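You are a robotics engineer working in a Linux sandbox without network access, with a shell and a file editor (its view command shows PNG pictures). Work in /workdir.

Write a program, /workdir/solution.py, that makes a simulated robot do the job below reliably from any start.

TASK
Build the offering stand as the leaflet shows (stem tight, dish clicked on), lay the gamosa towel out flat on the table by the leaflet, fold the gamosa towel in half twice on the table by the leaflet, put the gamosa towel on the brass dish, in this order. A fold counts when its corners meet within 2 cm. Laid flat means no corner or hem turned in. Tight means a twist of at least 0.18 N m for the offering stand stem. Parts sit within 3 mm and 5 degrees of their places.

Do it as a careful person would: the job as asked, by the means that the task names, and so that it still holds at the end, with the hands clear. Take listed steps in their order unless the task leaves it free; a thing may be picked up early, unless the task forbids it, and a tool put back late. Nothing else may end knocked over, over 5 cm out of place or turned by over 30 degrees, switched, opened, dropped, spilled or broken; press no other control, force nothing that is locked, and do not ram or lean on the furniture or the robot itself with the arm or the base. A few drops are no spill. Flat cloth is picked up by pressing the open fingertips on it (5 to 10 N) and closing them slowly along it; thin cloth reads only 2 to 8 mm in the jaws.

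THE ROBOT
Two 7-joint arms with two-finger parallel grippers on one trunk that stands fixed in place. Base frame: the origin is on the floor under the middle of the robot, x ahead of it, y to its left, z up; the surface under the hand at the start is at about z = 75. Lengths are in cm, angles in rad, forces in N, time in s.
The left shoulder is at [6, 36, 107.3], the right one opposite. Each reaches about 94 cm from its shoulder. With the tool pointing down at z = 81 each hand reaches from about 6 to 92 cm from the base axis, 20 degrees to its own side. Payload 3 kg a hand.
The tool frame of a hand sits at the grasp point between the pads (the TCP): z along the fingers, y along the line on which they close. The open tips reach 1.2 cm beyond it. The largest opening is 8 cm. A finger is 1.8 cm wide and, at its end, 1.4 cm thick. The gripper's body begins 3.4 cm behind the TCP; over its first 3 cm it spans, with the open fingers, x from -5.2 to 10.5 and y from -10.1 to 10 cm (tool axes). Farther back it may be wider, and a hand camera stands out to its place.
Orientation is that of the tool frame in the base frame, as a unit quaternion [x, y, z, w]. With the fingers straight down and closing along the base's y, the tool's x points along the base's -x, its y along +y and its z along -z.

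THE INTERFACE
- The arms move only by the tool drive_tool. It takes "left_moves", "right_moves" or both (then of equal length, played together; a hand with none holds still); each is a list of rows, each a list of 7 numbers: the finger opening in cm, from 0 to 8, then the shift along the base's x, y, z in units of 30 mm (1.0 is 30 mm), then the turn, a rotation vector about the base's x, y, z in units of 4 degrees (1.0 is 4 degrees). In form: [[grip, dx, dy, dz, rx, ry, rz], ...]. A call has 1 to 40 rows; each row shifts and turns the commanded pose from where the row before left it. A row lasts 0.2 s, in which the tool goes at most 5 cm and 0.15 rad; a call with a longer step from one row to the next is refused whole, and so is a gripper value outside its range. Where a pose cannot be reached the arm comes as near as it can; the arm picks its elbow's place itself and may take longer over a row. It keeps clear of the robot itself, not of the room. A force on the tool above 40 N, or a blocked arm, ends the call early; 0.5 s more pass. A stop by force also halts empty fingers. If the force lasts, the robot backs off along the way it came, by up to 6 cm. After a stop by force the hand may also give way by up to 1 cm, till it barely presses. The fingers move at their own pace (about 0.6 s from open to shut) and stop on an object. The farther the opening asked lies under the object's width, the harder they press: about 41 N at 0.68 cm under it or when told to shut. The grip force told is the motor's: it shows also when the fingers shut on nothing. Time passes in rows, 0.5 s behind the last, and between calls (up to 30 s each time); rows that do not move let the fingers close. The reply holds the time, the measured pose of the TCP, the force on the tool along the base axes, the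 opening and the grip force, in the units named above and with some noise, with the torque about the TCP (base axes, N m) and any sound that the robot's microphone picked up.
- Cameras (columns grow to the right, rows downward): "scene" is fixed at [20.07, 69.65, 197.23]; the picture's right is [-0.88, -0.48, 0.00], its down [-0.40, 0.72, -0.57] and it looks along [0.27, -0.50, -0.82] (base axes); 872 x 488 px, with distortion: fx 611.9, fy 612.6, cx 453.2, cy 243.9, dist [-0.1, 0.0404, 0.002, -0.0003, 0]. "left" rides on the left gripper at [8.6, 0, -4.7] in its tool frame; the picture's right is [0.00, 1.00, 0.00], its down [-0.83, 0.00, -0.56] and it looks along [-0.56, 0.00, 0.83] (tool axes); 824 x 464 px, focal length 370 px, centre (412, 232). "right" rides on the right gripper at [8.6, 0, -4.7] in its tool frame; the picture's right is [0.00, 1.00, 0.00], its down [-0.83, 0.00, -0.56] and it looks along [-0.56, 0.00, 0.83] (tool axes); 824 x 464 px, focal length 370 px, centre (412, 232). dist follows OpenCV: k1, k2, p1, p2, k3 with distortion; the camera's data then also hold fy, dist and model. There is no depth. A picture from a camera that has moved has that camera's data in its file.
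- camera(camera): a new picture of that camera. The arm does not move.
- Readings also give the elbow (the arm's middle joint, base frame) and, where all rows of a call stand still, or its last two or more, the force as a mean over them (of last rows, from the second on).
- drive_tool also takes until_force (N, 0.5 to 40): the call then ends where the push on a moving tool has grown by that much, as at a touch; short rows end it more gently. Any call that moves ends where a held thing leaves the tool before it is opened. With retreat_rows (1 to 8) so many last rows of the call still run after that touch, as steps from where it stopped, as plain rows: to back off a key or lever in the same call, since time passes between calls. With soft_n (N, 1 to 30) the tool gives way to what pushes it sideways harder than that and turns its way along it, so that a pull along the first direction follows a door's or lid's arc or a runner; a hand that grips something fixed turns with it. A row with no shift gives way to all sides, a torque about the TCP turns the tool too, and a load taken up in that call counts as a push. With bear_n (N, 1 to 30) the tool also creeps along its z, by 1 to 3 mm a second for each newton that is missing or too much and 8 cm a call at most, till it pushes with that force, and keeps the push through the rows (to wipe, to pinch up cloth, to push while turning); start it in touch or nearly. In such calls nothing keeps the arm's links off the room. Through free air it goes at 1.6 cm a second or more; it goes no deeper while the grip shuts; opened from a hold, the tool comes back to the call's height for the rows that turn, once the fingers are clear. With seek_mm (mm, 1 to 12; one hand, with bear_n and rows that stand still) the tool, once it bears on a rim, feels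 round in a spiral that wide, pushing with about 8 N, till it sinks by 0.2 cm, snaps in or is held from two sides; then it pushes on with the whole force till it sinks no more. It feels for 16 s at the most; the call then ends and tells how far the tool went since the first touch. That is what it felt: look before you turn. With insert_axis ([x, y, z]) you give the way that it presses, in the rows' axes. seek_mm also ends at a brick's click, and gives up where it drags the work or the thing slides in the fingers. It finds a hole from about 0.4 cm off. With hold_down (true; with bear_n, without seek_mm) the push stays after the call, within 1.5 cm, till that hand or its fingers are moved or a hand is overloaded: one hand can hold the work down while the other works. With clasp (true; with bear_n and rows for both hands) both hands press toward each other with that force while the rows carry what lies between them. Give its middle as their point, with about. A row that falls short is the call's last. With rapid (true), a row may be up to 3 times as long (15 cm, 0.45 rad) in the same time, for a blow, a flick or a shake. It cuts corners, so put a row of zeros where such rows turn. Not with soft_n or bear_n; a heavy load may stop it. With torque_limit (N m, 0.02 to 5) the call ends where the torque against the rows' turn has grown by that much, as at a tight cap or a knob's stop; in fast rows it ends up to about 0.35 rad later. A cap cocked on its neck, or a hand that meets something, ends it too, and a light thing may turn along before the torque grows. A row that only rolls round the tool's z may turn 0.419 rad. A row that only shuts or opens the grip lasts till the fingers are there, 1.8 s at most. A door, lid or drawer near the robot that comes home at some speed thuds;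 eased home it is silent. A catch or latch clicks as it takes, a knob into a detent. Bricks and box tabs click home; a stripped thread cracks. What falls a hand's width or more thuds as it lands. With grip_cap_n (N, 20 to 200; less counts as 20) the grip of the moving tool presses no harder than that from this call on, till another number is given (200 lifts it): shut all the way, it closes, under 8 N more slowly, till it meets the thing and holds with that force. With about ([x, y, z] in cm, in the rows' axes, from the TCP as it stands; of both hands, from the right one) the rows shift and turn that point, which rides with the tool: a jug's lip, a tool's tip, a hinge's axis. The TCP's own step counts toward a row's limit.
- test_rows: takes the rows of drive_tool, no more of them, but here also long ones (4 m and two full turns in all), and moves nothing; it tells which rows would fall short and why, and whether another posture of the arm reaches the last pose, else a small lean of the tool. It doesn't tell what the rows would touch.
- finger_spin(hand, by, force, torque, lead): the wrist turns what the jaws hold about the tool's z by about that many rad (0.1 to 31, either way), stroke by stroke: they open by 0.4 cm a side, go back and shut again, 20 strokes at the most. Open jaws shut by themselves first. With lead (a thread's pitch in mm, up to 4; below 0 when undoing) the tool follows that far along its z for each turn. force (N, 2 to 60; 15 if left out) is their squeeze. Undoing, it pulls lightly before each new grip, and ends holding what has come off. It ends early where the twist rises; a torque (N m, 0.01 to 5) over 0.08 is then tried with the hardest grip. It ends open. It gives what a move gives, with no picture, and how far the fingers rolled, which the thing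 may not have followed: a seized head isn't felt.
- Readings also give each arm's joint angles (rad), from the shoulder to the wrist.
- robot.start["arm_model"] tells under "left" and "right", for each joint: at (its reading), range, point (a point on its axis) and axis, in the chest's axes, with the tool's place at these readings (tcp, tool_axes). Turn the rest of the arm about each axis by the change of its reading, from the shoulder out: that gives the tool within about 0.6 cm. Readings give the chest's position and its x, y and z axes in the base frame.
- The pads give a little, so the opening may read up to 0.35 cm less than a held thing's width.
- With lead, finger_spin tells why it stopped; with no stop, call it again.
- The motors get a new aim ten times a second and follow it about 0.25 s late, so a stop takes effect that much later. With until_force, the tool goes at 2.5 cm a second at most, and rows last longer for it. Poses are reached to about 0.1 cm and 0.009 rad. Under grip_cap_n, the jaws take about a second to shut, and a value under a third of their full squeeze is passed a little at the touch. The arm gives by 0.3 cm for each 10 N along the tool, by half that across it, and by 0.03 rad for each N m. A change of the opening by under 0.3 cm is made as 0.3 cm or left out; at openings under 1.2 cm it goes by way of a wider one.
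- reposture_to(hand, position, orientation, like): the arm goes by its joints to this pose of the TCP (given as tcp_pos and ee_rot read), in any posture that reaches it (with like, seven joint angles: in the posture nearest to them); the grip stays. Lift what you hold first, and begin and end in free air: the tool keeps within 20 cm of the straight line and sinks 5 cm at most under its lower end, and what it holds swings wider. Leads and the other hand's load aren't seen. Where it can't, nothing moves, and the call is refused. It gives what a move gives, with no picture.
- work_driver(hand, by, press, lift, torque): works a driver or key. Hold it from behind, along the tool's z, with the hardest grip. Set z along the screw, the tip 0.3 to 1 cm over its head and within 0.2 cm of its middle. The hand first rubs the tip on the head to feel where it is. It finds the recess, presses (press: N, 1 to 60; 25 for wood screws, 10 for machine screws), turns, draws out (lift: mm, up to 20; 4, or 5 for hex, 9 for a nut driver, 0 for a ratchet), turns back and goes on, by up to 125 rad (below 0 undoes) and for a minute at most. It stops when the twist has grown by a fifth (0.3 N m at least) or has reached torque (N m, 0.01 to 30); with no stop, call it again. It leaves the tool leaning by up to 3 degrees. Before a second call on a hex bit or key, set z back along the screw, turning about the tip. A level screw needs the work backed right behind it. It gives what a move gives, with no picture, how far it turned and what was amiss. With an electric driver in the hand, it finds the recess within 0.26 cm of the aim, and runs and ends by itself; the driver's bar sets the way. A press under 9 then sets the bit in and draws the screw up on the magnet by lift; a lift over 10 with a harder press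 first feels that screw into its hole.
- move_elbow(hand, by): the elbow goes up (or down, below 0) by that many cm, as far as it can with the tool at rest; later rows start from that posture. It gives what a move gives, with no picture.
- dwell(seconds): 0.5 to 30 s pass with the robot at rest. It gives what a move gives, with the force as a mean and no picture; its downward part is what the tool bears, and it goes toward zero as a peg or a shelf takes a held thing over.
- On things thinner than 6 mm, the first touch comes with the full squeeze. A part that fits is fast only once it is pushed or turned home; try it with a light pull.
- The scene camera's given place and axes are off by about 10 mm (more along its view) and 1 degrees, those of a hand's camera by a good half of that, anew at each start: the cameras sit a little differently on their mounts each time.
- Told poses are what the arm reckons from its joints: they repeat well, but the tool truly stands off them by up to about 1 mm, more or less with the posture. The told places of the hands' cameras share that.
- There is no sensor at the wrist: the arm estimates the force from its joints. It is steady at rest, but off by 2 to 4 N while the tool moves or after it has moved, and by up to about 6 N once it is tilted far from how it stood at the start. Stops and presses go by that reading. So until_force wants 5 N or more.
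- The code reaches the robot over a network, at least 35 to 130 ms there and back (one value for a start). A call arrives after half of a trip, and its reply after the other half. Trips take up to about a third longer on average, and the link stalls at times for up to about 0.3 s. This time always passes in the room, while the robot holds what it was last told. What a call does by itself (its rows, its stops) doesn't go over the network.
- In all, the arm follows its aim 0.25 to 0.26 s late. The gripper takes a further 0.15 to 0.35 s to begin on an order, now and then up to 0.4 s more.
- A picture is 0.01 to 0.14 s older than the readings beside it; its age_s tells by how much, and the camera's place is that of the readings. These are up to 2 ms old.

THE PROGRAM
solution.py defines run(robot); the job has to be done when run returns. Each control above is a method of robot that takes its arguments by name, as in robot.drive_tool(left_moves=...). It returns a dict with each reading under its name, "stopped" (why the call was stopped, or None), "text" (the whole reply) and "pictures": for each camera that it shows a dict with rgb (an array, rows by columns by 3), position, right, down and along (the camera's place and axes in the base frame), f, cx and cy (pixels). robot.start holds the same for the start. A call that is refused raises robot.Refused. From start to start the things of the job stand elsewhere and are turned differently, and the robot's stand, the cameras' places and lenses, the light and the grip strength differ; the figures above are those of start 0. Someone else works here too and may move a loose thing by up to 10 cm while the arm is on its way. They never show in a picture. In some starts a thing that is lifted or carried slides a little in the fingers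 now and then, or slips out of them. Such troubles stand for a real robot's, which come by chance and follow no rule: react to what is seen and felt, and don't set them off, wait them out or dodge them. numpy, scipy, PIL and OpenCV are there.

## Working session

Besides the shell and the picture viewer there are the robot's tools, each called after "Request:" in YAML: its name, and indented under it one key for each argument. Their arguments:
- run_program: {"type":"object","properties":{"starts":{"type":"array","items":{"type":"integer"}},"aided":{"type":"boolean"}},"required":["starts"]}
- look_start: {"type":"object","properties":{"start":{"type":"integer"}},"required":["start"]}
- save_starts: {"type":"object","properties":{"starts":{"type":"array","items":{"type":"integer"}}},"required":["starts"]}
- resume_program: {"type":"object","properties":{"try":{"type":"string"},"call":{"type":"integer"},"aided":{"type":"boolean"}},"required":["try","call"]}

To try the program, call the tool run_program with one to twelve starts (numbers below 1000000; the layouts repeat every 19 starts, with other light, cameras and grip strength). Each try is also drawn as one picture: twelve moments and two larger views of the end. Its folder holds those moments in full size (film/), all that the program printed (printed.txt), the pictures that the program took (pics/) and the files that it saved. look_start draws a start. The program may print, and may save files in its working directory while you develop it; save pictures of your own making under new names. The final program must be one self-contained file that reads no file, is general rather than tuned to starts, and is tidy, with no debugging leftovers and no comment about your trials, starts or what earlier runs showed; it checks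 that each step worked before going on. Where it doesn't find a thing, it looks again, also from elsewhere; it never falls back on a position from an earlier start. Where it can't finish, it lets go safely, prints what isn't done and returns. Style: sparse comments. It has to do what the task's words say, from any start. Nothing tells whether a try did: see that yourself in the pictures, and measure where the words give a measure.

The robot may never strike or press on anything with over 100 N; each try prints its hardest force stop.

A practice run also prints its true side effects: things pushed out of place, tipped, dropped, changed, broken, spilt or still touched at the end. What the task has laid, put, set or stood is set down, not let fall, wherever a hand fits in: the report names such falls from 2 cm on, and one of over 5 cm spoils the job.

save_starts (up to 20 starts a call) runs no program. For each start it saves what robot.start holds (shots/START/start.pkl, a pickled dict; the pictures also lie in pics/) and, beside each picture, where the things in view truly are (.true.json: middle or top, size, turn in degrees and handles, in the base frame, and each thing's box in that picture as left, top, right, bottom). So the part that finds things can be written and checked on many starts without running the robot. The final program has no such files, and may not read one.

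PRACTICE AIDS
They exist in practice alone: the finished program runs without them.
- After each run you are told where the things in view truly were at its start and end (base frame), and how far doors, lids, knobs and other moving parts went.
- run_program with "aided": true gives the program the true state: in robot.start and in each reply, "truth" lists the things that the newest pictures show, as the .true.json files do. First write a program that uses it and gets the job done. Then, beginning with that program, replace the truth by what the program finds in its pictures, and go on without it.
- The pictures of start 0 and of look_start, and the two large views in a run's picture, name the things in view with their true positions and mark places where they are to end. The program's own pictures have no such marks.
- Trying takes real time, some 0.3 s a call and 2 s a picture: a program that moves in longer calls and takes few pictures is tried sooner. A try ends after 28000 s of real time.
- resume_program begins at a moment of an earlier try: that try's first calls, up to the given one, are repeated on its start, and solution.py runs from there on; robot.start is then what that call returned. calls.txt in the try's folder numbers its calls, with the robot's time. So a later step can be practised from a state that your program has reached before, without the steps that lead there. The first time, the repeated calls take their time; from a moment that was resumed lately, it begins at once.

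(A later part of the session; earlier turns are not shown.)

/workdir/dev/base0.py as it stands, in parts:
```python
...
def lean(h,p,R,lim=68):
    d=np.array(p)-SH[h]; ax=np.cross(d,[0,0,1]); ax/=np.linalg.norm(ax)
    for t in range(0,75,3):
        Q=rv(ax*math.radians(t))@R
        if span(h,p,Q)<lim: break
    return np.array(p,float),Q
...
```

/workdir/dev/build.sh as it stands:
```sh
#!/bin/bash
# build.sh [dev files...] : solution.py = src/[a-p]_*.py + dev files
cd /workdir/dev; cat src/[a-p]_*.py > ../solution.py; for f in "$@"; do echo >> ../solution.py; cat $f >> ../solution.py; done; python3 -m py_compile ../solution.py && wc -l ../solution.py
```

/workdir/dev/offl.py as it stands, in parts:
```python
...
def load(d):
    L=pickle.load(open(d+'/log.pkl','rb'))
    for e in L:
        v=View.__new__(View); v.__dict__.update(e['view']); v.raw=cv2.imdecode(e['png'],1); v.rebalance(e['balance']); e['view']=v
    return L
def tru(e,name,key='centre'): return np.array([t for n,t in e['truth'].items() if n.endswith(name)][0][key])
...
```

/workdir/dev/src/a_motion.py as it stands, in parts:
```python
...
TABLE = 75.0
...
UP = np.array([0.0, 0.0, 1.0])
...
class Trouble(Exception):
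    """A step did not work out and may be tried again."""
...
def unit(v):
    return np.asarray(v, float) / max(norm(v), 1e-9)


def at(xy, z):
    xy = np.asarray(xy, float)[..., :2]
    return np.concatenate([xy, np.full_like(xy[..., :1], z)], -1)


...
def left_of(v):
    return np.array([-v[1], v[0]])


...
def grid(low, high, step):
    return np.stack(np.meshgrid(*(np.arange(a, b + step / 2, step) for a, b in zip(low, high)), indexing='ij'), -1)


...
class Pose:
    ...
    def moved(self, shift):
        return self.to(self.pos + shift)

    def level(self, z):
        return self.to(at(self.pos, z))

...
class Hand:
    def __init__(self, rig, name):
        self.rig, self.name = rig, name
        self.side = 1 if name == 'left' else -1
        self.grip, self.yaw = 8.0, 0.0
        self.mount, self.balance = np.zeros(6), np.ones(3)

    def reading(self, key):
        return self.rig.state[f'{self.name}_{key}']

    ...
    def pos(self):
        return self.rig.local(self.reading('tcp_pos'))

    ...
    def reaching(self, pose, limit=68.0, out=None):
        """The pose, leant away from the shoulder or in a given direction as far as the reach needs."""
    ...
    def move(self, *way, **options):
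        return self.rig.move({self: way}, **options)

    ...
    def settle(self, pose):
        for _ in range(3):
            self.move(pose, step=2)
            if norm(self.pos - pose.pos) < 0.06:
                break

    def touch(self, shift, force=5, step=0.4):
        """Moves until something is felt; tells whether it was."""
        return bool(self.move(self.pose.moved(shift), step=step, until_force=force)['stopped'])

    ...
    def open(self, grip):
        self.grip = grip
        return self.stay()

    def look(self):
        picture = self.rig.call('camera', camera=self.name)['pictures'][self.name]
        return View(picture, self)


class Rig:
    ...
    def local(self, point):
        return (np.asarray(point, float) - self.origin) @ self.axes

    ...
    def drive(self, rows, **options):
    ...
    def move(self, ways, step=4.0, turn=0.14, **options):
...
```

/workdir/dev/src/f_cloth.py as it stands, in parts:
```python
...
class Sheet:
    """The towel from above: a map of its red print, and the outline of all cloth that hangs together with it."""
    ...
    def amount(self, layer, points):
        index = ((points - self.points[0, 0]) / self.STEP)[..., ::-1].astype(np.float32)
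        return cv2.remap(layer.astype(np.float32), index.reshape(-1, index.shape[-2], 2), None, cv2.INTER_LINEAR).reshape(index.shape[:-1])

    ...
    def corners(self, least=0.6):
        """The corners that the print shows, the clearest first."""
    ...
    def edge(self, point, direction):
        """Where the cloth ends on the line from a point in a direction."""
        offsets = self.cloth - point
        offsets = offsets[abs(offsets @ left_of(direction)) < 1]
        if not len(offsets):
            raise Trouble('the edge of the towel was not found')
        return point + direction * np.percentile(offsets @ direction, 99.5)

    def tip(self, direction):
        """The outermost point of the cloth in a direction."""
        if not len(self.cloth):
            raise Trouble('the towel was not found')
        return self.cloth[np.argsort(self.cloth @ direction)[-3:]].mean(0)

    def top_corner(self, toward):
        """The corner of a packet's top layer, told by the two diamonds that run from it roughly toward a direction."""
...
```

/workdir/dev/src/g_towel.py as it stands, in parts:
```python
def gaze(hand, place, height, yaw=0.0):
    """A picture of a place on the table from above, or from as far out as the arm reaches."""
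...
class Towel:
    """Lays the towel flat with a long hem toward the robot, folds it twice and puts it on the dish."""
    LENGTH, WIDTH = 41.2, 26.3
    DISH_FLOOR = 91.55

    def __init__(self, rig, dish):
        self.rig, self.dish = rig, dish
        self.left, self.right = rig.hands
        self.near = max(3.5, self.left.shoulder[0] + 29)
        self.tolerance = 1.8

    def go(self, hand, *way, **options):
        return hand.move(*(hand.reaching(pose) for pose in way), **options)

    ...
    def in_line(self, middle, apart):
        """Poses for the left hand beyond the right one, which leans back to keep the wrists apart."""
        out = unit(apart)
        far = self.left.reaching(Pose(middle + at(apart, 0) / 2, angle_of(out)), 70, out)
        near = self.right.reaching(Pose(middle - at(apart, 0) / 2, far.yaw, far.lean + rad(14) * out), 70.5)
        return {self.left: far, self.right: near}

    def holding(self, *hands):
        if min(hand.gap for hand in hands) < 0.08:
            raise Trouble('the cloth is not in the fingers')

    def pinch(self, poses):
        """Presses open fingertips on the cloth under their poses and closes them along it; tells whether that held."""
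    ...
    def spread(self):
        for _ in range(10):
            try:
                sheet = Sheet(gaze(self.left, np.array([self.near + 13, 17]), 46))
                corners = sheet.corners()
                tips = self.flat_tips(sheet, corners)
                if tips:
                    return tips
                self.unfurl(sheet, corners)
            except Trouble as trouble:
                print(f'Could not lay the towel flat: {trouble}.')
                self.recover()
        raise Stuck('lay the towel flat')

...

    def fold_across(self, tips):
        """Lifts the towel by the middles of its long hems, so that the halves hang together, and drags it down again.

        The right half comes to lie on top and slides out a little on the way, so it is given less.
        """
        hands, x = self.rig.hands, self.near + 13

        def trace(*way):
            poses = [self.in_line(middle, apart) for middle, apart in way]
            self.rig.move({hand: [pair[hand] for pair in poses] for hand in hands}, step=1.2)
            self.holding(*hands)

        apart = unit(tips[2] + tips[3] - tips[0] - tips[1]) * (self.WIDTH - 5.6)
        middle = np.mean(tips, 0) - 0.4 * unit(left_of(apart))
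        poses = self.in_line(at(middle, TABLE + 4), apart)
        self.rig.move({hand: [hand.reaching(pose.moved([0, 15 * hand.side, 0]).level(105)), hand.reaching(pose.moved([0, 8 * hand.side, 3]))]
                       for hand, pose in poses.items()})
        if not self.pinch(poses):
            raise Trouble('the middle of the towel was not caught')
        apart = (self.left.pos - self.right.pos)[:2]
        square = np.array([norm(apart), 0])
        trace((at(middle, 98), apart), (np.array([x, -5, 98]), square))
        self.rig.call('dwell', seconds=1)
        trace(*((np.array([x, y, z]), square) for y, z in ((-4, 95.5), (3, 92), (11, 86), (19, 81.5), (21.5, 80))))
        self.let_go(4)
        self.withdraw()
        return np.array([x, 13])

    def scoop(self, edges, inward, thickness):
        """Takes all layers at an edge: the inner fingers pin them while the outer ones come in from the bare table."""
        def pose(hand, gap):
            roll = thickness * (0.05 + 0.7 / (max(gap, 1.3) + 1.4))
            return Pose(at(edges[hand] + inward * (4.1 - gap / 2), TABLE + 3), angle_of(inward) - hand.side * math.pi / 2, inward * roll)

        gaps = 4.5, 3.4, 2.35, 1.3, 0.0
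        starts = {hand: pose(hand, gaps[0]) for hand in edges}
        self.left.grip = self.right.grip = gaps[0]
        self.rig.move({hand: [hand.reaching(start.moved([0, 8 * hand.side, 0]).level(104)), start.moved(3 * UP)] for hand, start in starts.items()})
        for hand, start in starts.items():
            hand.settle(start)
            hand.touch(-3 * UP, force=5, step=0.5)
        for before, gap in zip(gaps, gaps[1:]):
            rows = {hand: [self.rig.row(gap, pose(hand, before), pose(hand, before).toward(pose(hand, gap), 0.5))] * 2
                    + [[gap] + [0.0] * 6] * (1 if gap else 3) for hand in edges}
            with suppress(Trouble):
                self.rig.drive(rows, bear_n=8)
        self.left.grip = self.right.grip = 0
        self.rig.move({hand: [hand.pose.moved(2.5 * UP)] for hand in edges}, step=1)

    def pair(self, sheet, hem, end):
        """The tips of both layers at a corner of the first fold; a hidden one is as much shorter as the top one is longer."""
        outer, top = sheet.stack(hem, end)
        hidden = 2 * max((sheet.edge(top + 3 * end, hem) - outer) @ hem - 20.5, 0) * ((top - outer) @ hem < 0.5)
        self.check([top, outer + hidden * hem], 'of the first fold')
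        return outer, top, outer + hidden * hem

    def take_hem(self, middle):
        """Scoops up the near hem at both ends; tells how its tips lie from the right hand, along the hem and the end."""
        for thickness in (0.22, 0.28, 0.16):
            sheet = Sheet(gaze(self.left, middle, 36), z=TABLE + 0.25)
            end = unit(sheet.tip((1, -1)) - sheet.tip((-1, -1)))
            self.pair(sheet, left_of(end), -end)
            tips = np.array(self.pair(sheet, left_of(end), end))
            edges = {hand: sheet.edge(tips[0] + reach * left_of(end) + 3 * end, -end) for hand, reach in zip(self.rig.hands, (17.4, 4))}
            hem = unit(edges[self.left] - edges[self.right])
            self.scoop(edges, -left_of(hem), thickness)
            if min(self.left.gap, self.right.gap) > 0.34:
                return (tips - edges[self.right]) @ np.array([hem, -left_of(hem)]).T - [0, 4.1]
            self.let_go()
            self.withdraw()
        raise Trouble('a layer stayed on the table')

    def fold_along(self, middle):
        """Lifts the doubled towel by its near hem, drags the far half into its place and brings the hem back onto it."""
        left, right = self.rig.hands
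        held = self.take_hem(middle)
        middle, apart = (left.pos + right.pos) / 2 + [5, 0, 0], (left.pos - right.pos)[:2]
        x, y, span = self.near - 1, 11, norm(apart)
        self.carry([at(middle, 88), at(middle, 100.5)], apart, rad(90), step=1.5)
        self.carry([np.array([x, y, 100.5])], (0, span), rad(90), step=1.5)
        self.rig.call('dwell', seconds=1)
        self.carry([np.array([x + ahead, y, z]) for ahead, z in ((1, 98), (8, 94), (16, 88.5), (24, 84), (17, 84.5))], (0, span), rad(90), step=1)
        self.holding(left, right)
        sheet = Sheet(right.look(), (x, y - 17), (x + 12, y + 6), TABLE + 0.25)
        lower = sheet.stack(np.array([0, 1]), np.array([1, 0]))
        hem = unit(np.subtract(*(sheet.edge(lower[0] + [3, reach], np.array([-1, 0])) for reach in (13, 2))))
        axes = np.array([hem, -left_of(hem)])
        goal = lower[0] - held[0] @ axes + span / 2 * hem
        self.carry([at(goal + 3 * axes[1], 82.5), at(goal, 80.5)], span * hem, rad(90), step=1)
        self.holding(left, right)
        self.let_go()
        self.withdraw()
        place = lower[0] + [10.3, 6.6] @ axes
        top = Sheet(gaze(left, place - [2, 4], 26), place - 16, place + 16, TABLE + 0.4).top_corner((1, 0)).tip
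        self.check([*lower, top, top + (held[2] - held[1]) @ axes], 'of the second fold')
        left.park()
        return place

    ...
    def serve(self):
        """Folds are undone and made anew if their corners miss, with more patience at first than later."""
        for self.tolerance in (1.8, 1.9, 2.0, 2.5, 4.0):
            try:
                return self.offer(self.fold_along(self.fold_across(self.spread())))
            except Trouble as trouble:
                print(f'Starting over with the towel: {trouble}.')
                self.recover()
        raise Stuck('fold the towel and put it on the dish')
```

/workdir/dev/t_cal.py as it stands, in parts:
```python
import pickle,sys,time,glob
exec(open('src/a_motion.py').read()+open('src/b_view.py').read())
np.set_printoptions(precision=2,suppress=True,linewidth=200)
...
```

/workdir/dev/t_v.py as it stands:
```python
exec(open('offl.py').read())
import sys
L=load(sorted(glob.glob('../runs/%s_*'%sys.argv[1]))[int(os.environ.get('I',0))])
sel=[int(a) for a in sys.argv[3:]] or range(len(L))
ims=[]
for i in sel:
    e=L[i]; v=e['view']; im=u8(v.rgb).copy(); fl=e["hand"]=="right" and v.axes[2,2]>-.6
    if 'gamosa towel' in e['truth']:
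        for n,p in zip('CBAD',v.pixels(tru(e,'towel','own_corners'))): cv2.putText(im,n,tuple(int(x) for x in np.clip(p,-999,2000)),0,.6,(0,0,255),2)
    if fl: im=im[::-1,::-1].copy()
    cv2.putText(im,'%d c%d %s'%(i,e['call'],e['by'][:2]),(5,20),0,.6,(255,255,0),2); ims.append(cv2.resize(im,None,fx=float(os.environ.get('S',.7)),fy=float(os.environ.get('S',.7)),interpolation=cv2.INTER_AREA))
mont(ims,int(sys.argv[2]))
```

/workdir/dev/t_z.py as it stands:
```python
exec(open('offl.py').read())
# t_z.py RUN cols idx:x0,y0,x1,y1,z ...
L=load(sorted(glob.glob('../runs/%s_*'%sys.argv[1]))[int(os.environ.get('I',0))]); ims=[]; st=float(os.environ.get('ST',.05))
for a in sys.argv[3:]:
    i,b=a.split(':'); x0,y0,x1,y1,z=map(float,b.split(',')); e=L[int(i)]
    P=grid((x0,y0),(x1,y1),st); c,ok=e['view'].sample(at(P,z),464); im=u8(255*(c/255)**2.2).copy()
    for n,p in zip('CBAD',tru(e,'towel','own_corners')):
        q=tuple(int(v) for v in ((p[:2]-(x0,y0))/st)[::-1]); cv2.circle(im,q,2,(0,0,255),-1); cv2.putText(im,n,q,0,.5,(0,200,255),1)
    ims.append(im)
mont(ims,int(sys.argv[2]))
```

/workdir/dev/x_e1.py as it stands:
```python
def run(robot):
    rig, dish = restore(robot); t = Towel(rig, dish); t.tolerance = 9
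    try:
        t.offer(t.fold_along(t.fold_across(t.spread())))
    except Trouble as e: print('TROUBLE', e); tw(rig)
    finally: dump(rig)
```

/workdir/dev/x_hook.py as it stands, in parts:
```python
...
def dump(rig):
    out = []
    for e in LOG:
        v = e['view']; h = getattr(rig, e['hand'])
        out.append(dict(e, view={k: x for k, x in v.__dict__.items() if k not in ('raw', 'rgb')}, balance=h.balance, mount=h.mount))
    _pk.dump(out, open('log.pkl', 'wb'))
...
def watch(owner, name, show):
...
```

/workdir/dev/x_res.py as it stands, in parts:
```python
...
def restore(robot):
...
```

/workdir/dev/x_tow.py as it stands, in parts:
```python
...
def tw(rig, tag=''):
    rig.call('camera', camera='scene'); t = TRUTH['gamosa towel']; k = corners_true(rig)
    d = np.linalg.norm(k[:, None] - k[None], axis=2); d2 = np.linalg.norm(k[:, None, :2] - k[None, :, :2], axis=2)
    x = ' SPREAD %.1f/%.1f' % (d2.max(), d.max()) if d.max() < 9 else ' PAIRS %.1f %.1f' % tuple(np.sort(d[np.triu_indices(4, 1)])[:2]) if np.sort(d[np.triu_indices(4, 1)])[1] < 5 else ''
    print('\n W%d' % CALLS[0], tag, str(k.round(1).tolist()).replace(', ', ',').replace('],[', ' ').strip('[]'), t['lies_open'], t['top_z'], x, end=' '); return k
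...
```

```bash
cd /workdir/dev; cat > x_e3.py <<'E'
W, OFF = 5.8, (-0.6, 0.6)
def run(robot):
    rig, dish = restore(robot); t = Towel(rig, dish); hands = rig.hands
    C, B, A, D = tw(rig)[:, :2]
    far, near = (B + C) / 2, (A + D) / 2; u = unit(far - near)
    far, near = far - 2.8 * u + OFF[0] * left_of(u), near + 2.8 * u + OFF[1] * left_of(u)
    poses = t.in_line(at((far + near) / 2, TABLE + 4), far - near)
    for h in hands: h.grip = W
    rig.move({hand: [hand.reaching(pose.moved([0, 15 * hand.side, 0]).level(105)), hand.reaching(pose.moved([0, 8 * hand.side, 3])), pose] for hand, pose in poses.items()})
    for hand, pose in poses.items():
        hand.settle(pose); hand.touch(-6 * UP, force=6, step=0.5); hand.grip = 0
    rig.drive({hand: [[g] + [0.0] * 6 for g in (W, W, W, W, *np.linspace(W, 1.3, 5)[1:].tolist(), 0.0, 0.0)] for hand in poses}, bear_n=7)
    k = tw(rig, 'pinched'); print([(h.pos, h.gap) for h in hands]); rig.left.look(); rig.right.look()
    rig.move({h: [h.pose.level(86)] for h in hands}, step=1.2)
    k = tw(rig, 'up'); print([(h.pos, h.gap) for h in hands]); rig.left.look(); rig.right.look()
    print('apex', ((k[0] + k[1]) / 2 - rig.left.pos) @ at(left_of(u), 0), ((k[2] + k[3]) / 2 - rig.right.pos) @ at(left_of(u), 0))
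    dump(rig)
E
./build.sh x_hook.py x_res.py x_tow.py x_e3.py
```

```text
1647 ../solution.py
```

Request:
resume_program:
  try: "061_start100"
  call: 262
  aided: true

```text
start 100: the program ran to its end; ended at 455 s after 15 calls; force stops 0; side effects: xo towel is still touched; picture: runs/098_start100/film.png
truly, at the start (base frame, cm): offering stand foot middle [61.0, -39.9, 80.3], turned -91.0 degrees; petal ring middle [43.5, -27.0, 75.6], turned 20.0 degrees; silver collar middle [43.2, -37.3, 76.0], turned -3.0 degrees; offering stand stem middle [45.6, -47.0, 77.5], turned -105.0 degrees; brass dish middle [59.0, -14.0, 76.7], turned -90.0 degrees; gamosa towel middle [52.5, 16.8, 76.9], its own corners [[46.2, 20.7, 76.1], [46.1, 7.8, 78.3], [55.0, 2.1, 76.1], [58.4, 21.9, 75.1]], 28% lying open; table by the leaflet top [59.5, -10.0, 75.0], turned -90.0 degrees; brass dish top [59.0, -14.0, 76.5], turned -90.0 degrees
truly, at the end (base frame, cm): offering stand foot middle [61.0, -40.3, 80.3], turned -83.0 degrees; brass dish middle [61.0, -40.3, 91.7], turned -123.0 degrees; gamosa towel middle [54.3, 8.1, 78.1], its own corners [[67.9, -6.0, 75.1], [66.7, 22.2, 75.7], [40.7, 23.2, 75.6], [41.4, -5.7, 75.1]], 70% lying open; table by the leaflet top [59.5, -10.0, 75.0], turned -90.0 degrees; brass dish top [61.0, -40.3, 91.5], turned -123.0 degrees; offering stand leaflet middle [85.0, -10.0, 88.3], turned -90.0 degrees; jar lid middle [100.0, -10.0, 86.1], turned 102.0 degrees

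 W1  29.0,-4.0,75.1 30.0,36.9,75.6 3.9,38.5,75.5 2.3,-2.9,75.1 0.99 75.8  
 W8 pinched 29.4,-1.4,75.1 29.8,35.3,75.7 3.5,36.6,75.5 2.8,-0.3,75.1 0.88 77.1  [(array([26.8 , 15.88, 76.38]), 0.22), (array([ 6.08, 18.21, 76.55]), 0.23)]

 W12 up 30.4,3.5,75.1 29.2,31.7,75.7 3.2,32.7,75.6 3.9,3.7,75.1 0.7 86.2  [(array([26.7 , 15.94, 85.73]), 0.22), (array([ 5.98, 18.2 , 85.56]), 0.23)]
apex 1.8161497274635503 -0.12409921433364579
```

```bash
cd /workdir/dev; S=.85 python3 t_v.py 098 2
```

```text
(no output)
```

View /workdir/tmp/a.png

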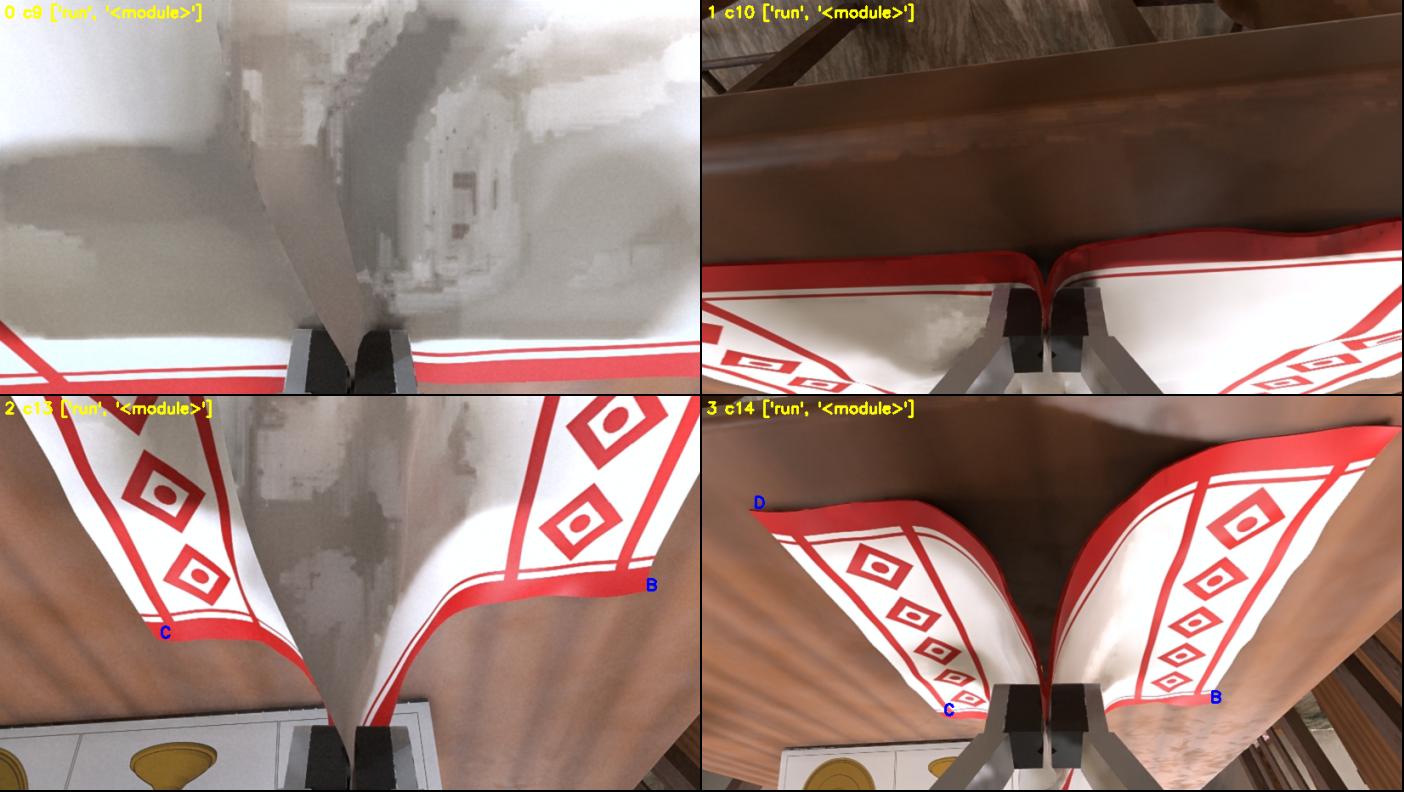

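```bash
cd /workdir/dev; cat offl.py | head -30; cat > t_m.py <<'E'
exec(open('offl.py').read())
for run in ('097','094','090','085'):
    L=load(sorted(glob.glob('../runs/%s_*'%run))[0]); e=L[0]
    s=Sheet(e['view']); cs=s.corners()
    print(run,tru(e,'towel','own_corners')[:,:2].round(2).tolist())
    for c in cs:
        spots=c.tip+grid((3.3,3.1),(5.4,5.2),.05).reshape(-1,2)@np.array([c.hem,c.end])
        d=spots[s.amount(cv2.GaussianBlur(s.diamonds,(0,0),1),spots).argmax()]
        t=np.arange(5.9,8.5,.05); line=d+np.outer(t-4.3,c.hem)-1.3*c.end; r=s.amount(s.red,line)
        print('  ',c.tip.round(2),d.round(2),(r@line/r.sum()).round(2))
E
python3 t_m.py;  ST=.05 python3 t_z.py 097 1 0:0,-8,34,42,75.1
```

```text
import pickle,sys,time,glob,json,os
SRC='/workdir/dev/src/'
exec(''.join(open(f).read() for f in sorted(glob.glob(SRC+'[a-p]_*.py'))))
np.set_printoptions(precision=2,suppress=True,linewidth=200)
class Fake:
    start={}
def fake_rig(): return Rig(Fake())
def put(rig,h,pos,rot): rig.state={**rig.state,h+'_tcp_pos':pos,h+'_ee_rot':Rotation.from_matrix(rot).as_quat()}
def mont(ims,cols,out='/workdir/tmp/a.png'):
    H=max(i.shape[0] for i in ims); W=max(i.shape[1] for i in ims); L=[]
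    for i in ims:
        b=np.zeros((H+2,W+2,3),np.uint8); b[:i.shape[0],:i.shape[1]]=i if i.ndim==3 else i[...,None]; L.append(b)
    while len(L)%cols: L.append(L[0]*0)
    cv2.imwrite(out,np.vstack([np.hstack(L[i:i+cols]) for i in range(0,len(L),cols)])[...,::-1])
def load(d):
    L=pickle.load(open(d+'/log.pkl','rb'))
    for e in L:
        v=View.__new__(View); v.__dict__.update(e['view']); v.raw=cv2.imdecode(e['png'],1); v.rebalance(e['balance']); e['view']=v
    return L
def tru(e,name,key='centre'): return np.array([t for n,t in e['truth'].items() if n.endswith(name)][0][key])
def u8(a): return np.clip(a,0,255).astype(np.uint8)
def draw(s,views,z=75.1,corners=None,extra=()):
    c,ok=views[0].sample(at(s.points,z)); a=u8(c*(.5+.5*ok[...,None])).copy()
    cs,_=cv2.findContours(s.mask.astype(np.uint8),cv2.RETR_LIST,cv2.CHAIN_APPROX_NONE); cv2.drawContours(a,cs,-1,(0,200,0),1)
    P=lambda p: tuple(int(round(x)) for x in ((p[:2]-s.points[0,0])/s.STEP)[::-1])
    for k in (s.corners(.2) if corners is None else corners):
        cv2.line(a,P(k.tip),P(k.tip+4*k.hem),(0,0,255),1); cv2.line(a,P(k.tip),P(k.tip+3*k.end),(0,255,255),1)
        cv2.putText(a,'%.2f%s'%(k.score,'?RL'[k.side]),P(k.tip-2*k.inward),0,.45,(255,255,0),1)
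    for p in extra: cv2.circle(a,P(p),2,(255,0,255),-1)
    return a
097 [[29.0, -4.0], [30.0, 36.9], [3.9, 38.5], [2.3, -2.9]]
   [ 2.42 -2.98] [6.9  1.11] [5.97 4.07]
   [ 3.82 38.48] [ 7.87 34.03] [ 6.69 31.17]
   [30.05 36.88] [25.77 32.84] [26.95 30.01]
   [28.92 -4.25] [24.98  0.25] [26.28  3.15]
094 [[29.0, -4.0], [30.0, 36.9], [3.9, 38.5], [2.3, -2.9]]
   [ 2.42 -2.98] [6.9  1.11] [5.97 4.07]
   [ 3.82 38.48] [ 7.87 34.03] [ 6.69 31.17]
   [30.05 36.88] [25.77 32.84] [26.95 30.01]
   [28.92 -4.25] [24.98  0.25] [26.28  3.15]
090 [[29.0, -4.0], [30.0, 36.9], [3.9, 38.5], [2.3, -2.9]]
   [ 2.42 -2.98] [6.9  1.11] [5.97 4.07]
   [ 3.82 38.48] [ 7.87 34.03] [ 6.69 31.17]
   [30.05 36.88] [25.77 32.84] [26.95 30.01]
   [28.92 -4.25] [24.98  0.25] [26.28  3.15]
085 [[29.0, -4.0], [30.0, 36.9], [3.9, 38.5], [2.3, -2.9]]
   [ 3.82 38.62] [ 7.86 34.13] [ 6.72 31.18]
   [30.55 37.3 ] [26.1 32.9] [27.4  30.05]
```

View /workdir/tmp/a.png

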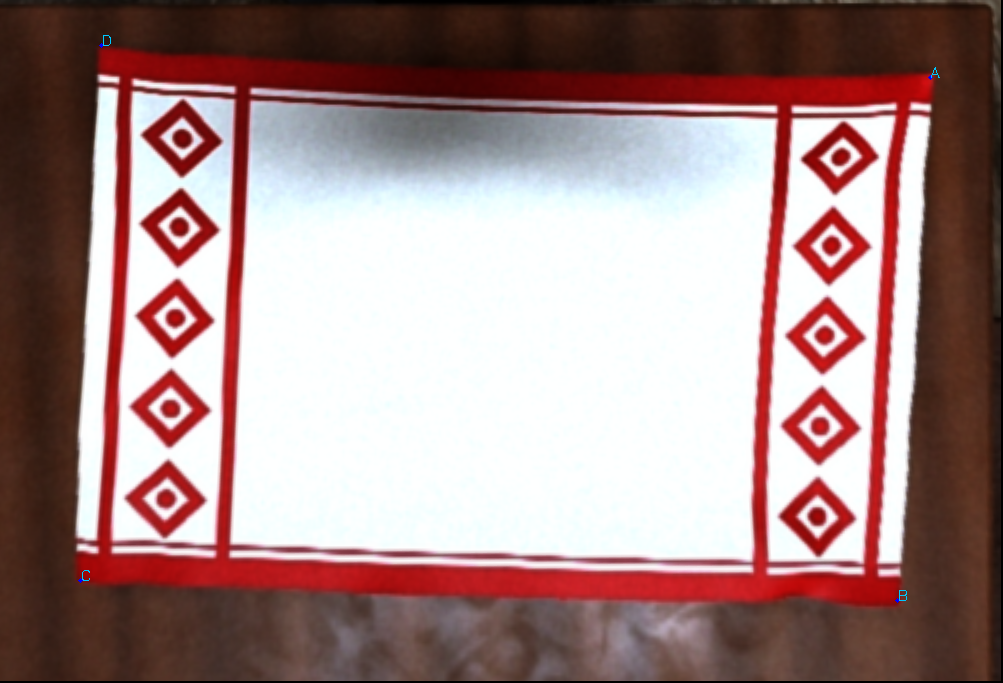

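```bash
cd /workdir/dev; python3 - <<'E'
s=open('x_e3.py').read()
s=s.replace("W, OFF = 5.8, (-0.6, 0.6)","W, OFF = 3.7, (-0.5, 0.5)").replace("np.linspace(W, 1.3, 5)","np.linspace(W, 1.3, 4)")
s=s.replace("hand.settle(pose); hand.touch(-6 * UP, force=6, step=0.5); hand.grip = 0","hand.settle(pose); print('lean', hand.pose.lean.round(4).tolist(), hand.reading('torque')); hand.touch(-6 * UP, force=6, step=0.5); hand.grip = 0; print('lean', hand.pose.lean.round(4).tolist(), hand.reading('torque'))")
s=s.replace("    rig.drive({hand: [[g] + [0.0] * 6 for g in (W, W, W, W, *np","    rig.drive({hand: [[W] + [0.0] * 6] * 4 for hand in poses}, bear_n=7); print([(h.pose.lean.round(4).tolist(), h.reading('torque'), h.force) for h in hands])\n    rig.drive({hand: [[g] + [0.0] * 6 for g in (W, *np")
s=s.replace("print([(h.pos, h.gap) for h in hands]); rig.left.look(); rig.right.look()","print([(h.pos, h.gap, h.pose.lean.round(4).tolist()) for h in hands])")
open('x_e3.py','w').write(s)
E
./build.sh x_hook.py x_res.py x_tow.py x_e3.py
```

```text
1648 ../solution.py
```

Request:
resume_program:
  try: "061_start100"
  call: 262
  aided: true

```text
start 100: the program ran to its end; ended at 456 s after 14 calls; force stops 0; side effects: xo towel is still touched; picture: runs/099_start100/film.png
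truly, at the start (base frame, cm): offering stand foot middle [61.0, -39.9, 80.3], turned -91.0 degrees; petal ring middle [43.5, -27.0, 75.6], turned 20.0 degrees; silver collar middle [43.2, -37.3, 76.0], turned -3.0 degrees; offering stand stem middle [45.6, -47.0, 77.5], turned -105.0 degrees; brass dish middle [59.0, -14.0, 76.7], turned -90.0 degrees; gamosa towel middle [52.5, 16.8, 76.9], its own corners [[46.2, 20.7, 76.1], [46.1, 7.8, 78.3], [55.0, 2.1, 76.1], [58.4, 21.9, 75.1]], 28% lying open; table by the leaflet top [59.5, -10.0, 75.0], turned -90.0 degrees; brass dish top [59.0, -14.0, 76.5], turned -90.0 degrees
truly, at the end (base frame, cm): offering stand foot middle [61.0, -40.3, 80.3], turned -83.0 degrees; brass dish middle [61.0, -40.3, 91.7], turned -123.0 degrees; gamosa towel middle [51.6, 7.9, 76.8], its own corners [[62.5, -12.2, 75.1], [62.4, 26.6, 75.7], [36.4, 23.1, 75.5], [37.2, -4.8, 75.1]], 81% lying open; table by the leaflet top [59.5, -10.0, 75.0], turned -90.0 degrees; brass dish top [61.0, -40.3, 91.5], turned -123.0 degrees; offering stand leaflet middle [85.0, -10.0, 88.3], turned -90.0 degrees; jar lid middle [100.0, -10.0, 86.1], turned 102.0 degrees

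 W1  29.0,-4.0,75.1 30.0,36.9,75.6 3.9,38.5,75.5 2.3,-2.9,75.1 0.99 75.8  lean [-0.0021, -0.0019] [0.1, -0.03, 0.09]
lean [-0.0021, -0.0019] [0.21, 0.41, 0.14]
lean [0.2399, -0.0221] [0.25, -0.03, 0.11]
lean [0.2398, -0.0241] [0.08, 0.14, 0.06]
[([-0.0001, -0.002], [0.14, 0.25, 0.09], array([0.17, 0.12, 5.99])), ([0.2376, -0.024], [0.02, 0.15, 0.08], array([-0.13, -0.76,  5.91]))]

 W11 pinched 27.9,-3.7,75.1 29.8,36.3,75.7 3.3,37.1,75.5 1.7,-0.4,75.1 0.93 76.6  [(array([26.75, 16.11, 76.37]), 0.0, [0.0059, -0.0023]), (array([ 6.04, 18.19, 76.54]), 0.22, [0.2458, -0.0224])]

 W13 up 25.0,-2.7,75.1 24.9,36.1,75.7 -1.1,32.6,75.5 -0.3,4.7,75.1 0.81 85.4  [(array([26.65, 16.14, 85.61]), 0.0, [-0.0001, -0.002]), (array([ 6.01, 18.11, 85.59]), 0.22, [0.2437, -0.0263])]
apex 0.47245087267579755 0.1966180967837681
```

```bash
cd /workdir/dev; cat src/b_view.py | head -75; grep -n "def persist" -A16 src/*.py
```

```text
class View:
    """A hand camera's picture, with its pose corrected for how the camera sits on its mount."""

    def __init__(self, picture, hand):
        self.raw = np.ascontiguousarray(picture['rgb'], np.uint8)
        self.told_eye = hand.rig.local(picture['position'])
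        self.told_axes = hand.rig.axes.T @ np.array([picture[key] for key in ('right', 'down', 'along')], float).T
        self.focal, self.centre = picture['f'], np.array([picture['cx'], picture['cy']]) - 0.5
        self.remount(hand.mount)
        self.rebalance(hand.balance)

    def remount(self, mount):
        self.eye = self.told_eye + self.told_axes @ mount[:3]
        self.axes = self.told_axes @ turned(mount[3:])

    def rebalance(self, balance):
        self.rgb = cv2.GaussianBlur(np.minimum(self.raw * balance, 255).astype(np.float32), (0, 0), 0.6)

    def pixels(self, points):
        local = (np.asarray(points, float) - self.eye) @ self.axes
        return local[..., :2] / np.maximum(local[..., 2:], 1e-3) * self.focal + self.centre

    def rays(self, pixels):
        flat = (np.asarray(pixels, float) - self.centre) / self.focal
        rays = np.concatenate([flat, np.ones_like(flat[..., :1])], -1) @ self.axes.T
        return rays / np.linalg.norm(rays, axis=-1, keepdims=True)

    def clear(self, pixels, floor=FINGER_ROW):
        """Whether pixels lie in the picture and above the band that the fingers travel in."""
        u, v = pixels[..., 0], pixels[..., 1]
        height, width = self.raw.shape[:2]
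        return (u > 2) & (u < width - 3) & (v > 2) & (v < min(floor, height - 3))

    def colours(self, pixels):
        pixels = pixels.astype(np.float32)
        colours = cv2.remap(self.rgb, pixels.reshape(len(pixels), -1, 2), None, cv2.INTER_LINEAR, borderMode=cv2.BORDER_REPLICATE)
        return colours.reshape(pixels.shape[:-1] + (3,))

    def sample(self, points, floor=FINGER_ROW):
        pixels = self.pixels(points)
        return self.colours(pixels), self.clear(pixels, floor)


def steepest_rise(profile):
    rise = np.maximum(np.diff(profile), 0)
    first = max(rise.argmax() - 2, 0)
    weights = rise[first:first + 5] + 1e-6
    return first + 0.5 + weights @ np.arange(len(weights)) / weights.sum()


def find_pads(views):
    """The outer tip corners of the two open pads in the picture, and the colour of the grey fingers beside them."""
    stack = np.array([view.raw for view in views])
    colour, brightest = stack.mean(0), cv2.GaussianBlur(stack.max((0, 3)).astype(np.float32), (0, 0), 0.8)
    grey = colour.max(2)
    dark = (brightest < 1.5 * np.percentile(brightest[340:], 6) + 12).astype(np.uint8)
    dark[:280] = 0
    count, labels, stats, middles = cv2.connectedComponentsWithStats(cv2.morphologyEx(dark, cv2.MORPH_OPEN, np.ones((9, 9))))
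    corners, greys = [], []
    for side in (-1, 1):
        pad = max(range(1, count), key=lambda i: stats[i, 4] * ((middles[i, 0] - views[0].centre[0]) * side > 0))
        rows, columns = np.nonzero(labels == pad)
        top = int(np.percentile(rows, 2))
        lines = np.arange(top + 8, min(top + 38, rows.max()))
        rough = [side * (side * columns[rows == v]).max() for v in lines]
        edge = np.polyfit(lines, [u + side * (steepest_rise(grey[v, u + side * np.arange(-5, 7)]) - 5)
                                  for u, v in zip(rough, lines)], 1)
        tip = np.median([top + 4 - steepest_rise(grey[top + 4 - np.arange(14), int(np.polyval(edge, top)) - side * i])
                         for i in range(10, 28)])
        corners.append([np.polyval(edge, tip), tip])
        greys += [colour[v, u + side * 9] for u, v in zip(rough, lines)]
    return np.array(corners), np.median(greys, 0)

src/e_stand.py:3:def persist(what, step, recover, tries=4):
src/e_stand.py-4-    trouble = None
src/e_stand.py-5-    for _ in range(tries):
src/e_stand.py-6-        try:
src/e_stand.py-7-            if trouble:
src/e_stand.py-8-                recover()
src/e_stand.py-9-            return step()
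src/e_stand.py-10-        except Trouble as error:
src/e_stand.py-11-            trouble = error
src/e_stand.py-12-            print(f'Could not {what}: {trouble}.')
src/e_stand.py-13-    raise Stuck(what)
src/e_stand.py-14-
src/e_stand.py-15-
src/e_stand.py-16-def hand_points(pose, grip):
src/e_stand.py-17-    """Points on the outside of the fingers, the gripper and its camera."""
src/e_stand.py-18-    fingers = [(x, grip / 2 + y, z) for x in (-0.9, 0.9) for y, z in ((0, 1.2), (1.4, 1.2), (1.6, -1), (2.6, -3))]
src/e_stand.py-19-    body = [(x, y, z) for x in (-3.2, 3.2) for y in (0, 5, 10) for z in (-3.4, -9)] + [(-5.2, 0, -5), (7, 2, -3.4), (10.5, 3, -3.4)]
```

```bash
cd /workdir/dev
python3 - <<'E'
s=open('src/a_motion.py').read()
s=s.replace("self.mount, self.balance = np.zeros(6), np.ones(3)","self.mount, self.balance, self.bias = np.zeros(6), np.ones(3), np.zeros(3)")
s=s.replace("return self.rig.local(self.reading('tcp_pos'))","return self.rig.local(self.reading('tcp_pos')) + self.bias")
open('src/a_motion.py','w').write(s)
s=open('src/b_view.py').read()
s=s.replace("self.told_eye = hand.rig.local(picture['position'])","self.told_eye = hand.rig.local(picture['position']) + hand.bias")
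open('src/b_view.py','w').write(s)
s=open('src/f_cloth.py').read()
s=s.replace("    def tip(",'''    def hem_middle(self, tips, inward):
        """The middle of a long hem, halfway between the inner red bands."""
        bands = []
        for tip, other in (tips, tips[::-1]):
            line = tip + 2.8 * inward + np.outer(np.arange(5.9, 8.5, 0.05), unit(other - tip))
            weights = self.amount(self.red, line)
            if not 0.12 < weights.mean() < 0.5:
                raise Trouble('a band of the print is not where it should be')
            bands.append(weights @ line / weights.sum())
        return self.edge(np.mean(bands, 0), -inward)

    def tip(''')
open('src/f_cloth.py','w').write(s)
s=open('src/g_towel.py').read()
def swap(start,end,new):
    global s
    a=s.index(start); b=s.index(end,a); s=s[:a]+new+s[b:]
s=s.replace("                    return tips\n","                    return sheet, tips\n")
swap("    def fold_across(","        apart = (self.left.pos - self.right.pos)[:2]",'''    def fold_across(self, sheet, tips):
        """Lifts the towel by the middles of its long hems, so that the halves hang together, and drags it down again."""
        left, right = hands = self.rig.hands
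        x = self.near + 13

        def trace(*way):
            poses = [self.in_line(middle, apart) for middle, apart in way]
            self.rig.move({hand: [pair[hand] for pair in poses] for hand in hands}, step=1.2)
            self.holding(*hands)

        across = unit(tips[2] + tips[3] - tips[0] - tips[1])
        near, far = sheet.hem_middle(tips[:2], across), sheet.hem_middle(tips[2:], -across)
        middle, apart = (near + far) / 2, far - near - 5.6 * across
        poses = self.in_line(at(middle, TABLE + 4), apart)
        self.go(left, poses[left].moved([0, 18, 0]).level(108))
        right.bias += at(near - Sheet(gaze(right, near - [0, 4], 34)).hem_middle(tips[:2], across), 0)
        self.go(right, poses[right].moved([0, -15, 0]).level(105))
        self.rig.move({hand: [hand.reaching(pose.moved([0, 8 * hand.side, 3]))] for hand, pose in poses.items()})
        if not self.pinch(poses):
            raise Trouble('the middle of the towel was not caught')
''')
s=s.replace("        apart = (self.left.pos - self.right.pos)[:2]\n","        apart = (left.pos - right.pos)[:2]\n")
s=s.replace("self.fold_across(self.spread())","self.fold_across(*self.spread())")
open('src/g_towel.py','w').write(s)
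E
sed -i 's/t.fold_across(t.spread())/t.fold_across(*t.spread())/' x_e1.py
cat >> x_tow.py <<'E'
watch(Sheet, 'hem_middle', lambda r, *a: 'hm%.2f,%.2f' % tuple(r))
E
./build.sh x_hook.py x_res.py x_tow.py x_e1.py
```

```text
1649 ../solution.py
```

Request:
resume_program:
  try: "061_start100"
  call: 262
  aided: true

```text
start 100: the program ran to its end; ended at 530 s after 45 calls; force stops 0; side effects: xo towel is still touched; picture: runs/100_start100/film.png
truly, at the start (base frame, cm): offering stand foot middle [61.0, -39.9, 80.3], turned -91.0 degrees; petal ring middle [43.5, -27.0, 75.6], turned 20.0 degrees; silver collar middle [43.2, -37.3, 76.0], turned -3.0 degrees; offering stand stem middle [45.6, -47.0, 77.5], turned -105.0 degrees; brass dish middle [59.0, -14.0, 76.7], turned -90.0 degrees; gamosa towel middle [52.5, 16.8, 76.9], its own corners [[46.2, 20.7, 76.1], [46.1, 7.8, 78.3], [55.0, 2.1, 76.1], [58.4, 21.9, 75.1]], 28% lying open; table by the leaflet top [59.5, -10.0, 75.0], turned -90.0 degrees; brass dish top [59.0, -14.0, 76.5], turned -90.0 degrees
truly, at the end (base frame, cm): offering stand foot middle [61.0, -40.3, 80.3], turned -83.0 degrees; brass dish middle [61.0, -40.3, 91.7], turned -123.0 degrees; gamosa towel middle [54.4, 1.3, 77.6], its own corners [[44.8, -9.3, 75.1], [44.6, -8.0, 75.2], [55.8, -7.2, 82.7], [55.7, -8.1, 85.1]], 30% lying open; table by the leaflet top [59.5, -10.0, 75.0], turned -90.0 degrees; brass dish top [61.0, -40.3, 91.5], turned -123.0 degrees; offering stand leaflet middle [85.0, -10.0, 88.3], turned -90.0 degrees; jar lid middle [100.0, -10.0, 86.1], turned 102.0 degrees
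<2.4,-3.0L37:0.93 3.8,38.5R-43:0.92 30.1,36.9L-137:0.85 28.9,-4.2R135:0.83> hm3.62,17.75 hm29.73,16.42 hm3.68,17.72 p0.22/0.25 
 W25 fold_across 30.4,4.2,75.1 29.4,4.6,75.1 3.0,4.1,75.1 3.8,3.1,75.2 0.52 76.7  PAIRS 1.1 1.3 out30.5,4.0 top30.3,4.0 chk0.5 out3.2,3.0 top4.0,3.1 chk0.9 s0.45/0.88 out7.0,0.5 top7.0,1.7 TROUBLE the edge of the towel was not found

 W44  7.3,0.2,75.1 7.1,1.5,75.2 18.3,2.3,82.7 18.2,1.4,85.1 0.3 85.1  PAIRS 1.3 2.6
```

```bash
cd /workdir/dev; S=.85 python3 t_v.py 100 2 2 3
```

```text
(no output)
```

View /workdir/tmp/a.png

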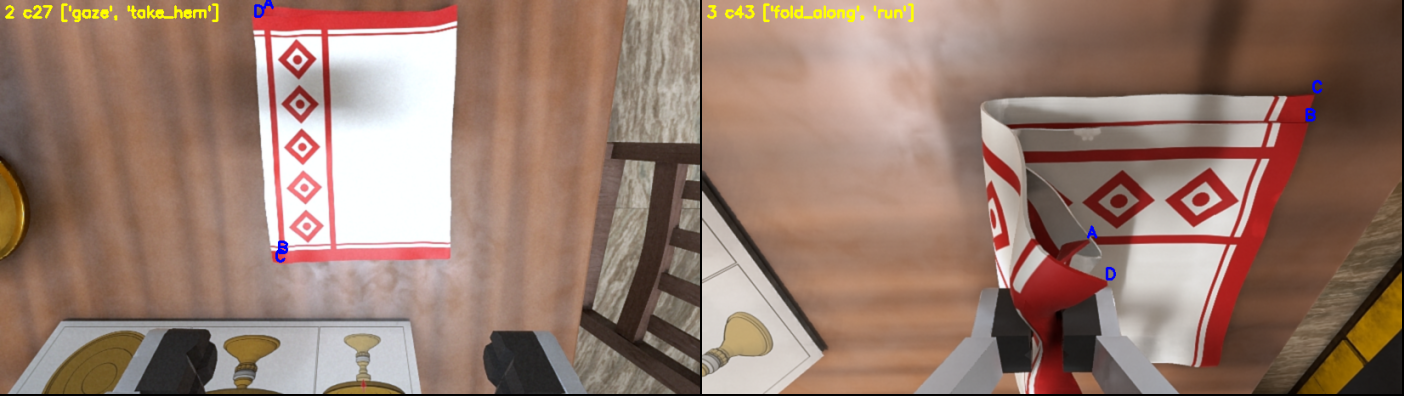

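```bash
cd /workdir/dev; python3 - <<'E'
s=open('src/g_towel.py').read()
s=s.replace("inward * (4.1 - gap / 2)","inward * (self.FLAP - gap / 2)").replace("- [0, 4.1]","- [0, self.FLAP]")
s=s.replace("gaps = 4.5, 3.4, 2.35, 1.3, 0.0","gaps = *np.linspace(self.FLAP + 0.4, 1.3, 4).tolist(), 0.0")
s=s.replace("    DISH_FLOOR = 91.55\n","    DISH_FLOOR = 91.55\n    FLAP = 4.9\n")
s=s.replace('''        hem = unit(np.subtract(*(sheet.edge(lower[0] + [3, reach], np.array([-1, 0])) for reach in (13, 2))))
''','''        hem = sheet.top_corner((1, 0)).hem
''').replace("Sheet(right.look(), (x, y - 17), (x + 12, y + 6), TABLE + 0.25)","Sheet(right.look(), (x, y - 17), (x + 16, y), TABLE + 0.25)")
open('src/g_towel.py','w').write(s)
E
cat > x_e3.py <<'E'
def run(robot):
    rig, dish = restore(robot); t = Towel(rig, dish); hands = rig.hands
    C, B, A, D = tw(rig)[:, :2]
    t.scoop({rig.left: np.array([3.55, 20.4]), rig.right: np.array([3.2, 7.0])}, unit([1, -0.02]), 0.22)
    tw(rig, 'scooped'); print([(h.pos, h.gap) for h in hands])
    rig.move({h: [h.pose.moved([1, 0, 3])] for h in hands}, step=1.2)
    tw(rig, 'up'); print([(h.pos, h.gap) for h in hands]); rig.left.look(); rig.right.look()
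    dump(rig)
E
./build.sh x_hook.py x_res.py x_tow.py x_e3.py; sed -n 285,289p ../runs/100_start100/calls.txt
```

```text
1652 ../solution.py
285 487.4 s test_rows
286 488.6 s drive_tool
287 491.5 s reposture_to
288 491.7 s camera
289 493.1 s drive_tool
```

Request:
resume_program:
  try: "100_start100"
  call: 287
  aided: true

```text
start 100: the program ran to its end; ended at 514 s after 19 calls; force stops 0; side effects: xo towel is still touched; picture: runs/101_start100/film.png
truly, at the start (base frame, cm): offering stand foot middle [61.0, -39.9, 80.3], turned -91.0 degrees; petal ring middle [43.5, -27.0, 75.6], turned 20.0 degrees; silver collar middle [43.2, -37.3, 76.0], turned -3.0 degrees; offering stand stem middle [45.6, -47.0, 77.5], turned -105.0 degrees; brass dish middle [59.0, -14.0, 76.7], turned -90.0 degrees; gamosa towel middle [52.5, 16.8, 76.9], its own corners [[46.2, 20.7, 76.1], [46.1, 7.8, 78.3], [55.0, 2.1, 76.1], [58.4, 21.9, 75.1]], 28% lying open; table by the leaflet top [59.5, -10.0, 75.0], turned -90.0 degrees; brass dish top [59.0, -14.0, 76.5], turned -90.0 degrees
truly, at the end (base frame, cm): offering stand foot middle [61.0, -40.3, 80.3], turned -83.0 degrees; brass dish middle [61.0, -40.3, 91.7], turned -123.0 degrees; gamosa towel middle [54.8, 4.1, 76.7], its own corners [[67.4, -5.8, 75.1], [66.5, -5.4, 75.1], [46.2, -4.9, 80.2], [45.8, -5.8, 81.5]], 41% lying open; brass dish top [61.0, -40.3, 91.5], turned -123.0 degrees; offering stand leaflet middle [85.0, -10.0, 88.3], turned -90.0 degrees

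 W1  30.4,4.2,75.1 29.4,4.6,75.1 3.0,4.1,75.1 3.8,3.1,75.2 0.52 76.7  PAIRS 1.1 1.3 s0.31/0.77 
 W14 scooped 30.0,3.7,75.1 29.0,4.1,75.1 7.6,4.6,77.1 7.1,3.7,78.5 0.43 79.9  PAIRS 1.1 1.7 [(array([ 8.36, 20.23, 78.73]), 0.31), (array([ 8.14,  6.85, 78.41]), 0.77)]

 W16 up 29.9,3.7,75.1 29.0,4.1,75.1 8.7,4.6,80.2 8.3,3.7,81.5 0.41 82.8  PAIRS 1.0 1.6 [(array([ 9.33, 20.3 , 81.74]), 0.31), (array([ 9.17,  6.83, 81.45]), 0.77)]
```

```bash
cd /workdir/dev; S=.85 python3 t_v.py 101 2
```

```text
(no output)
```

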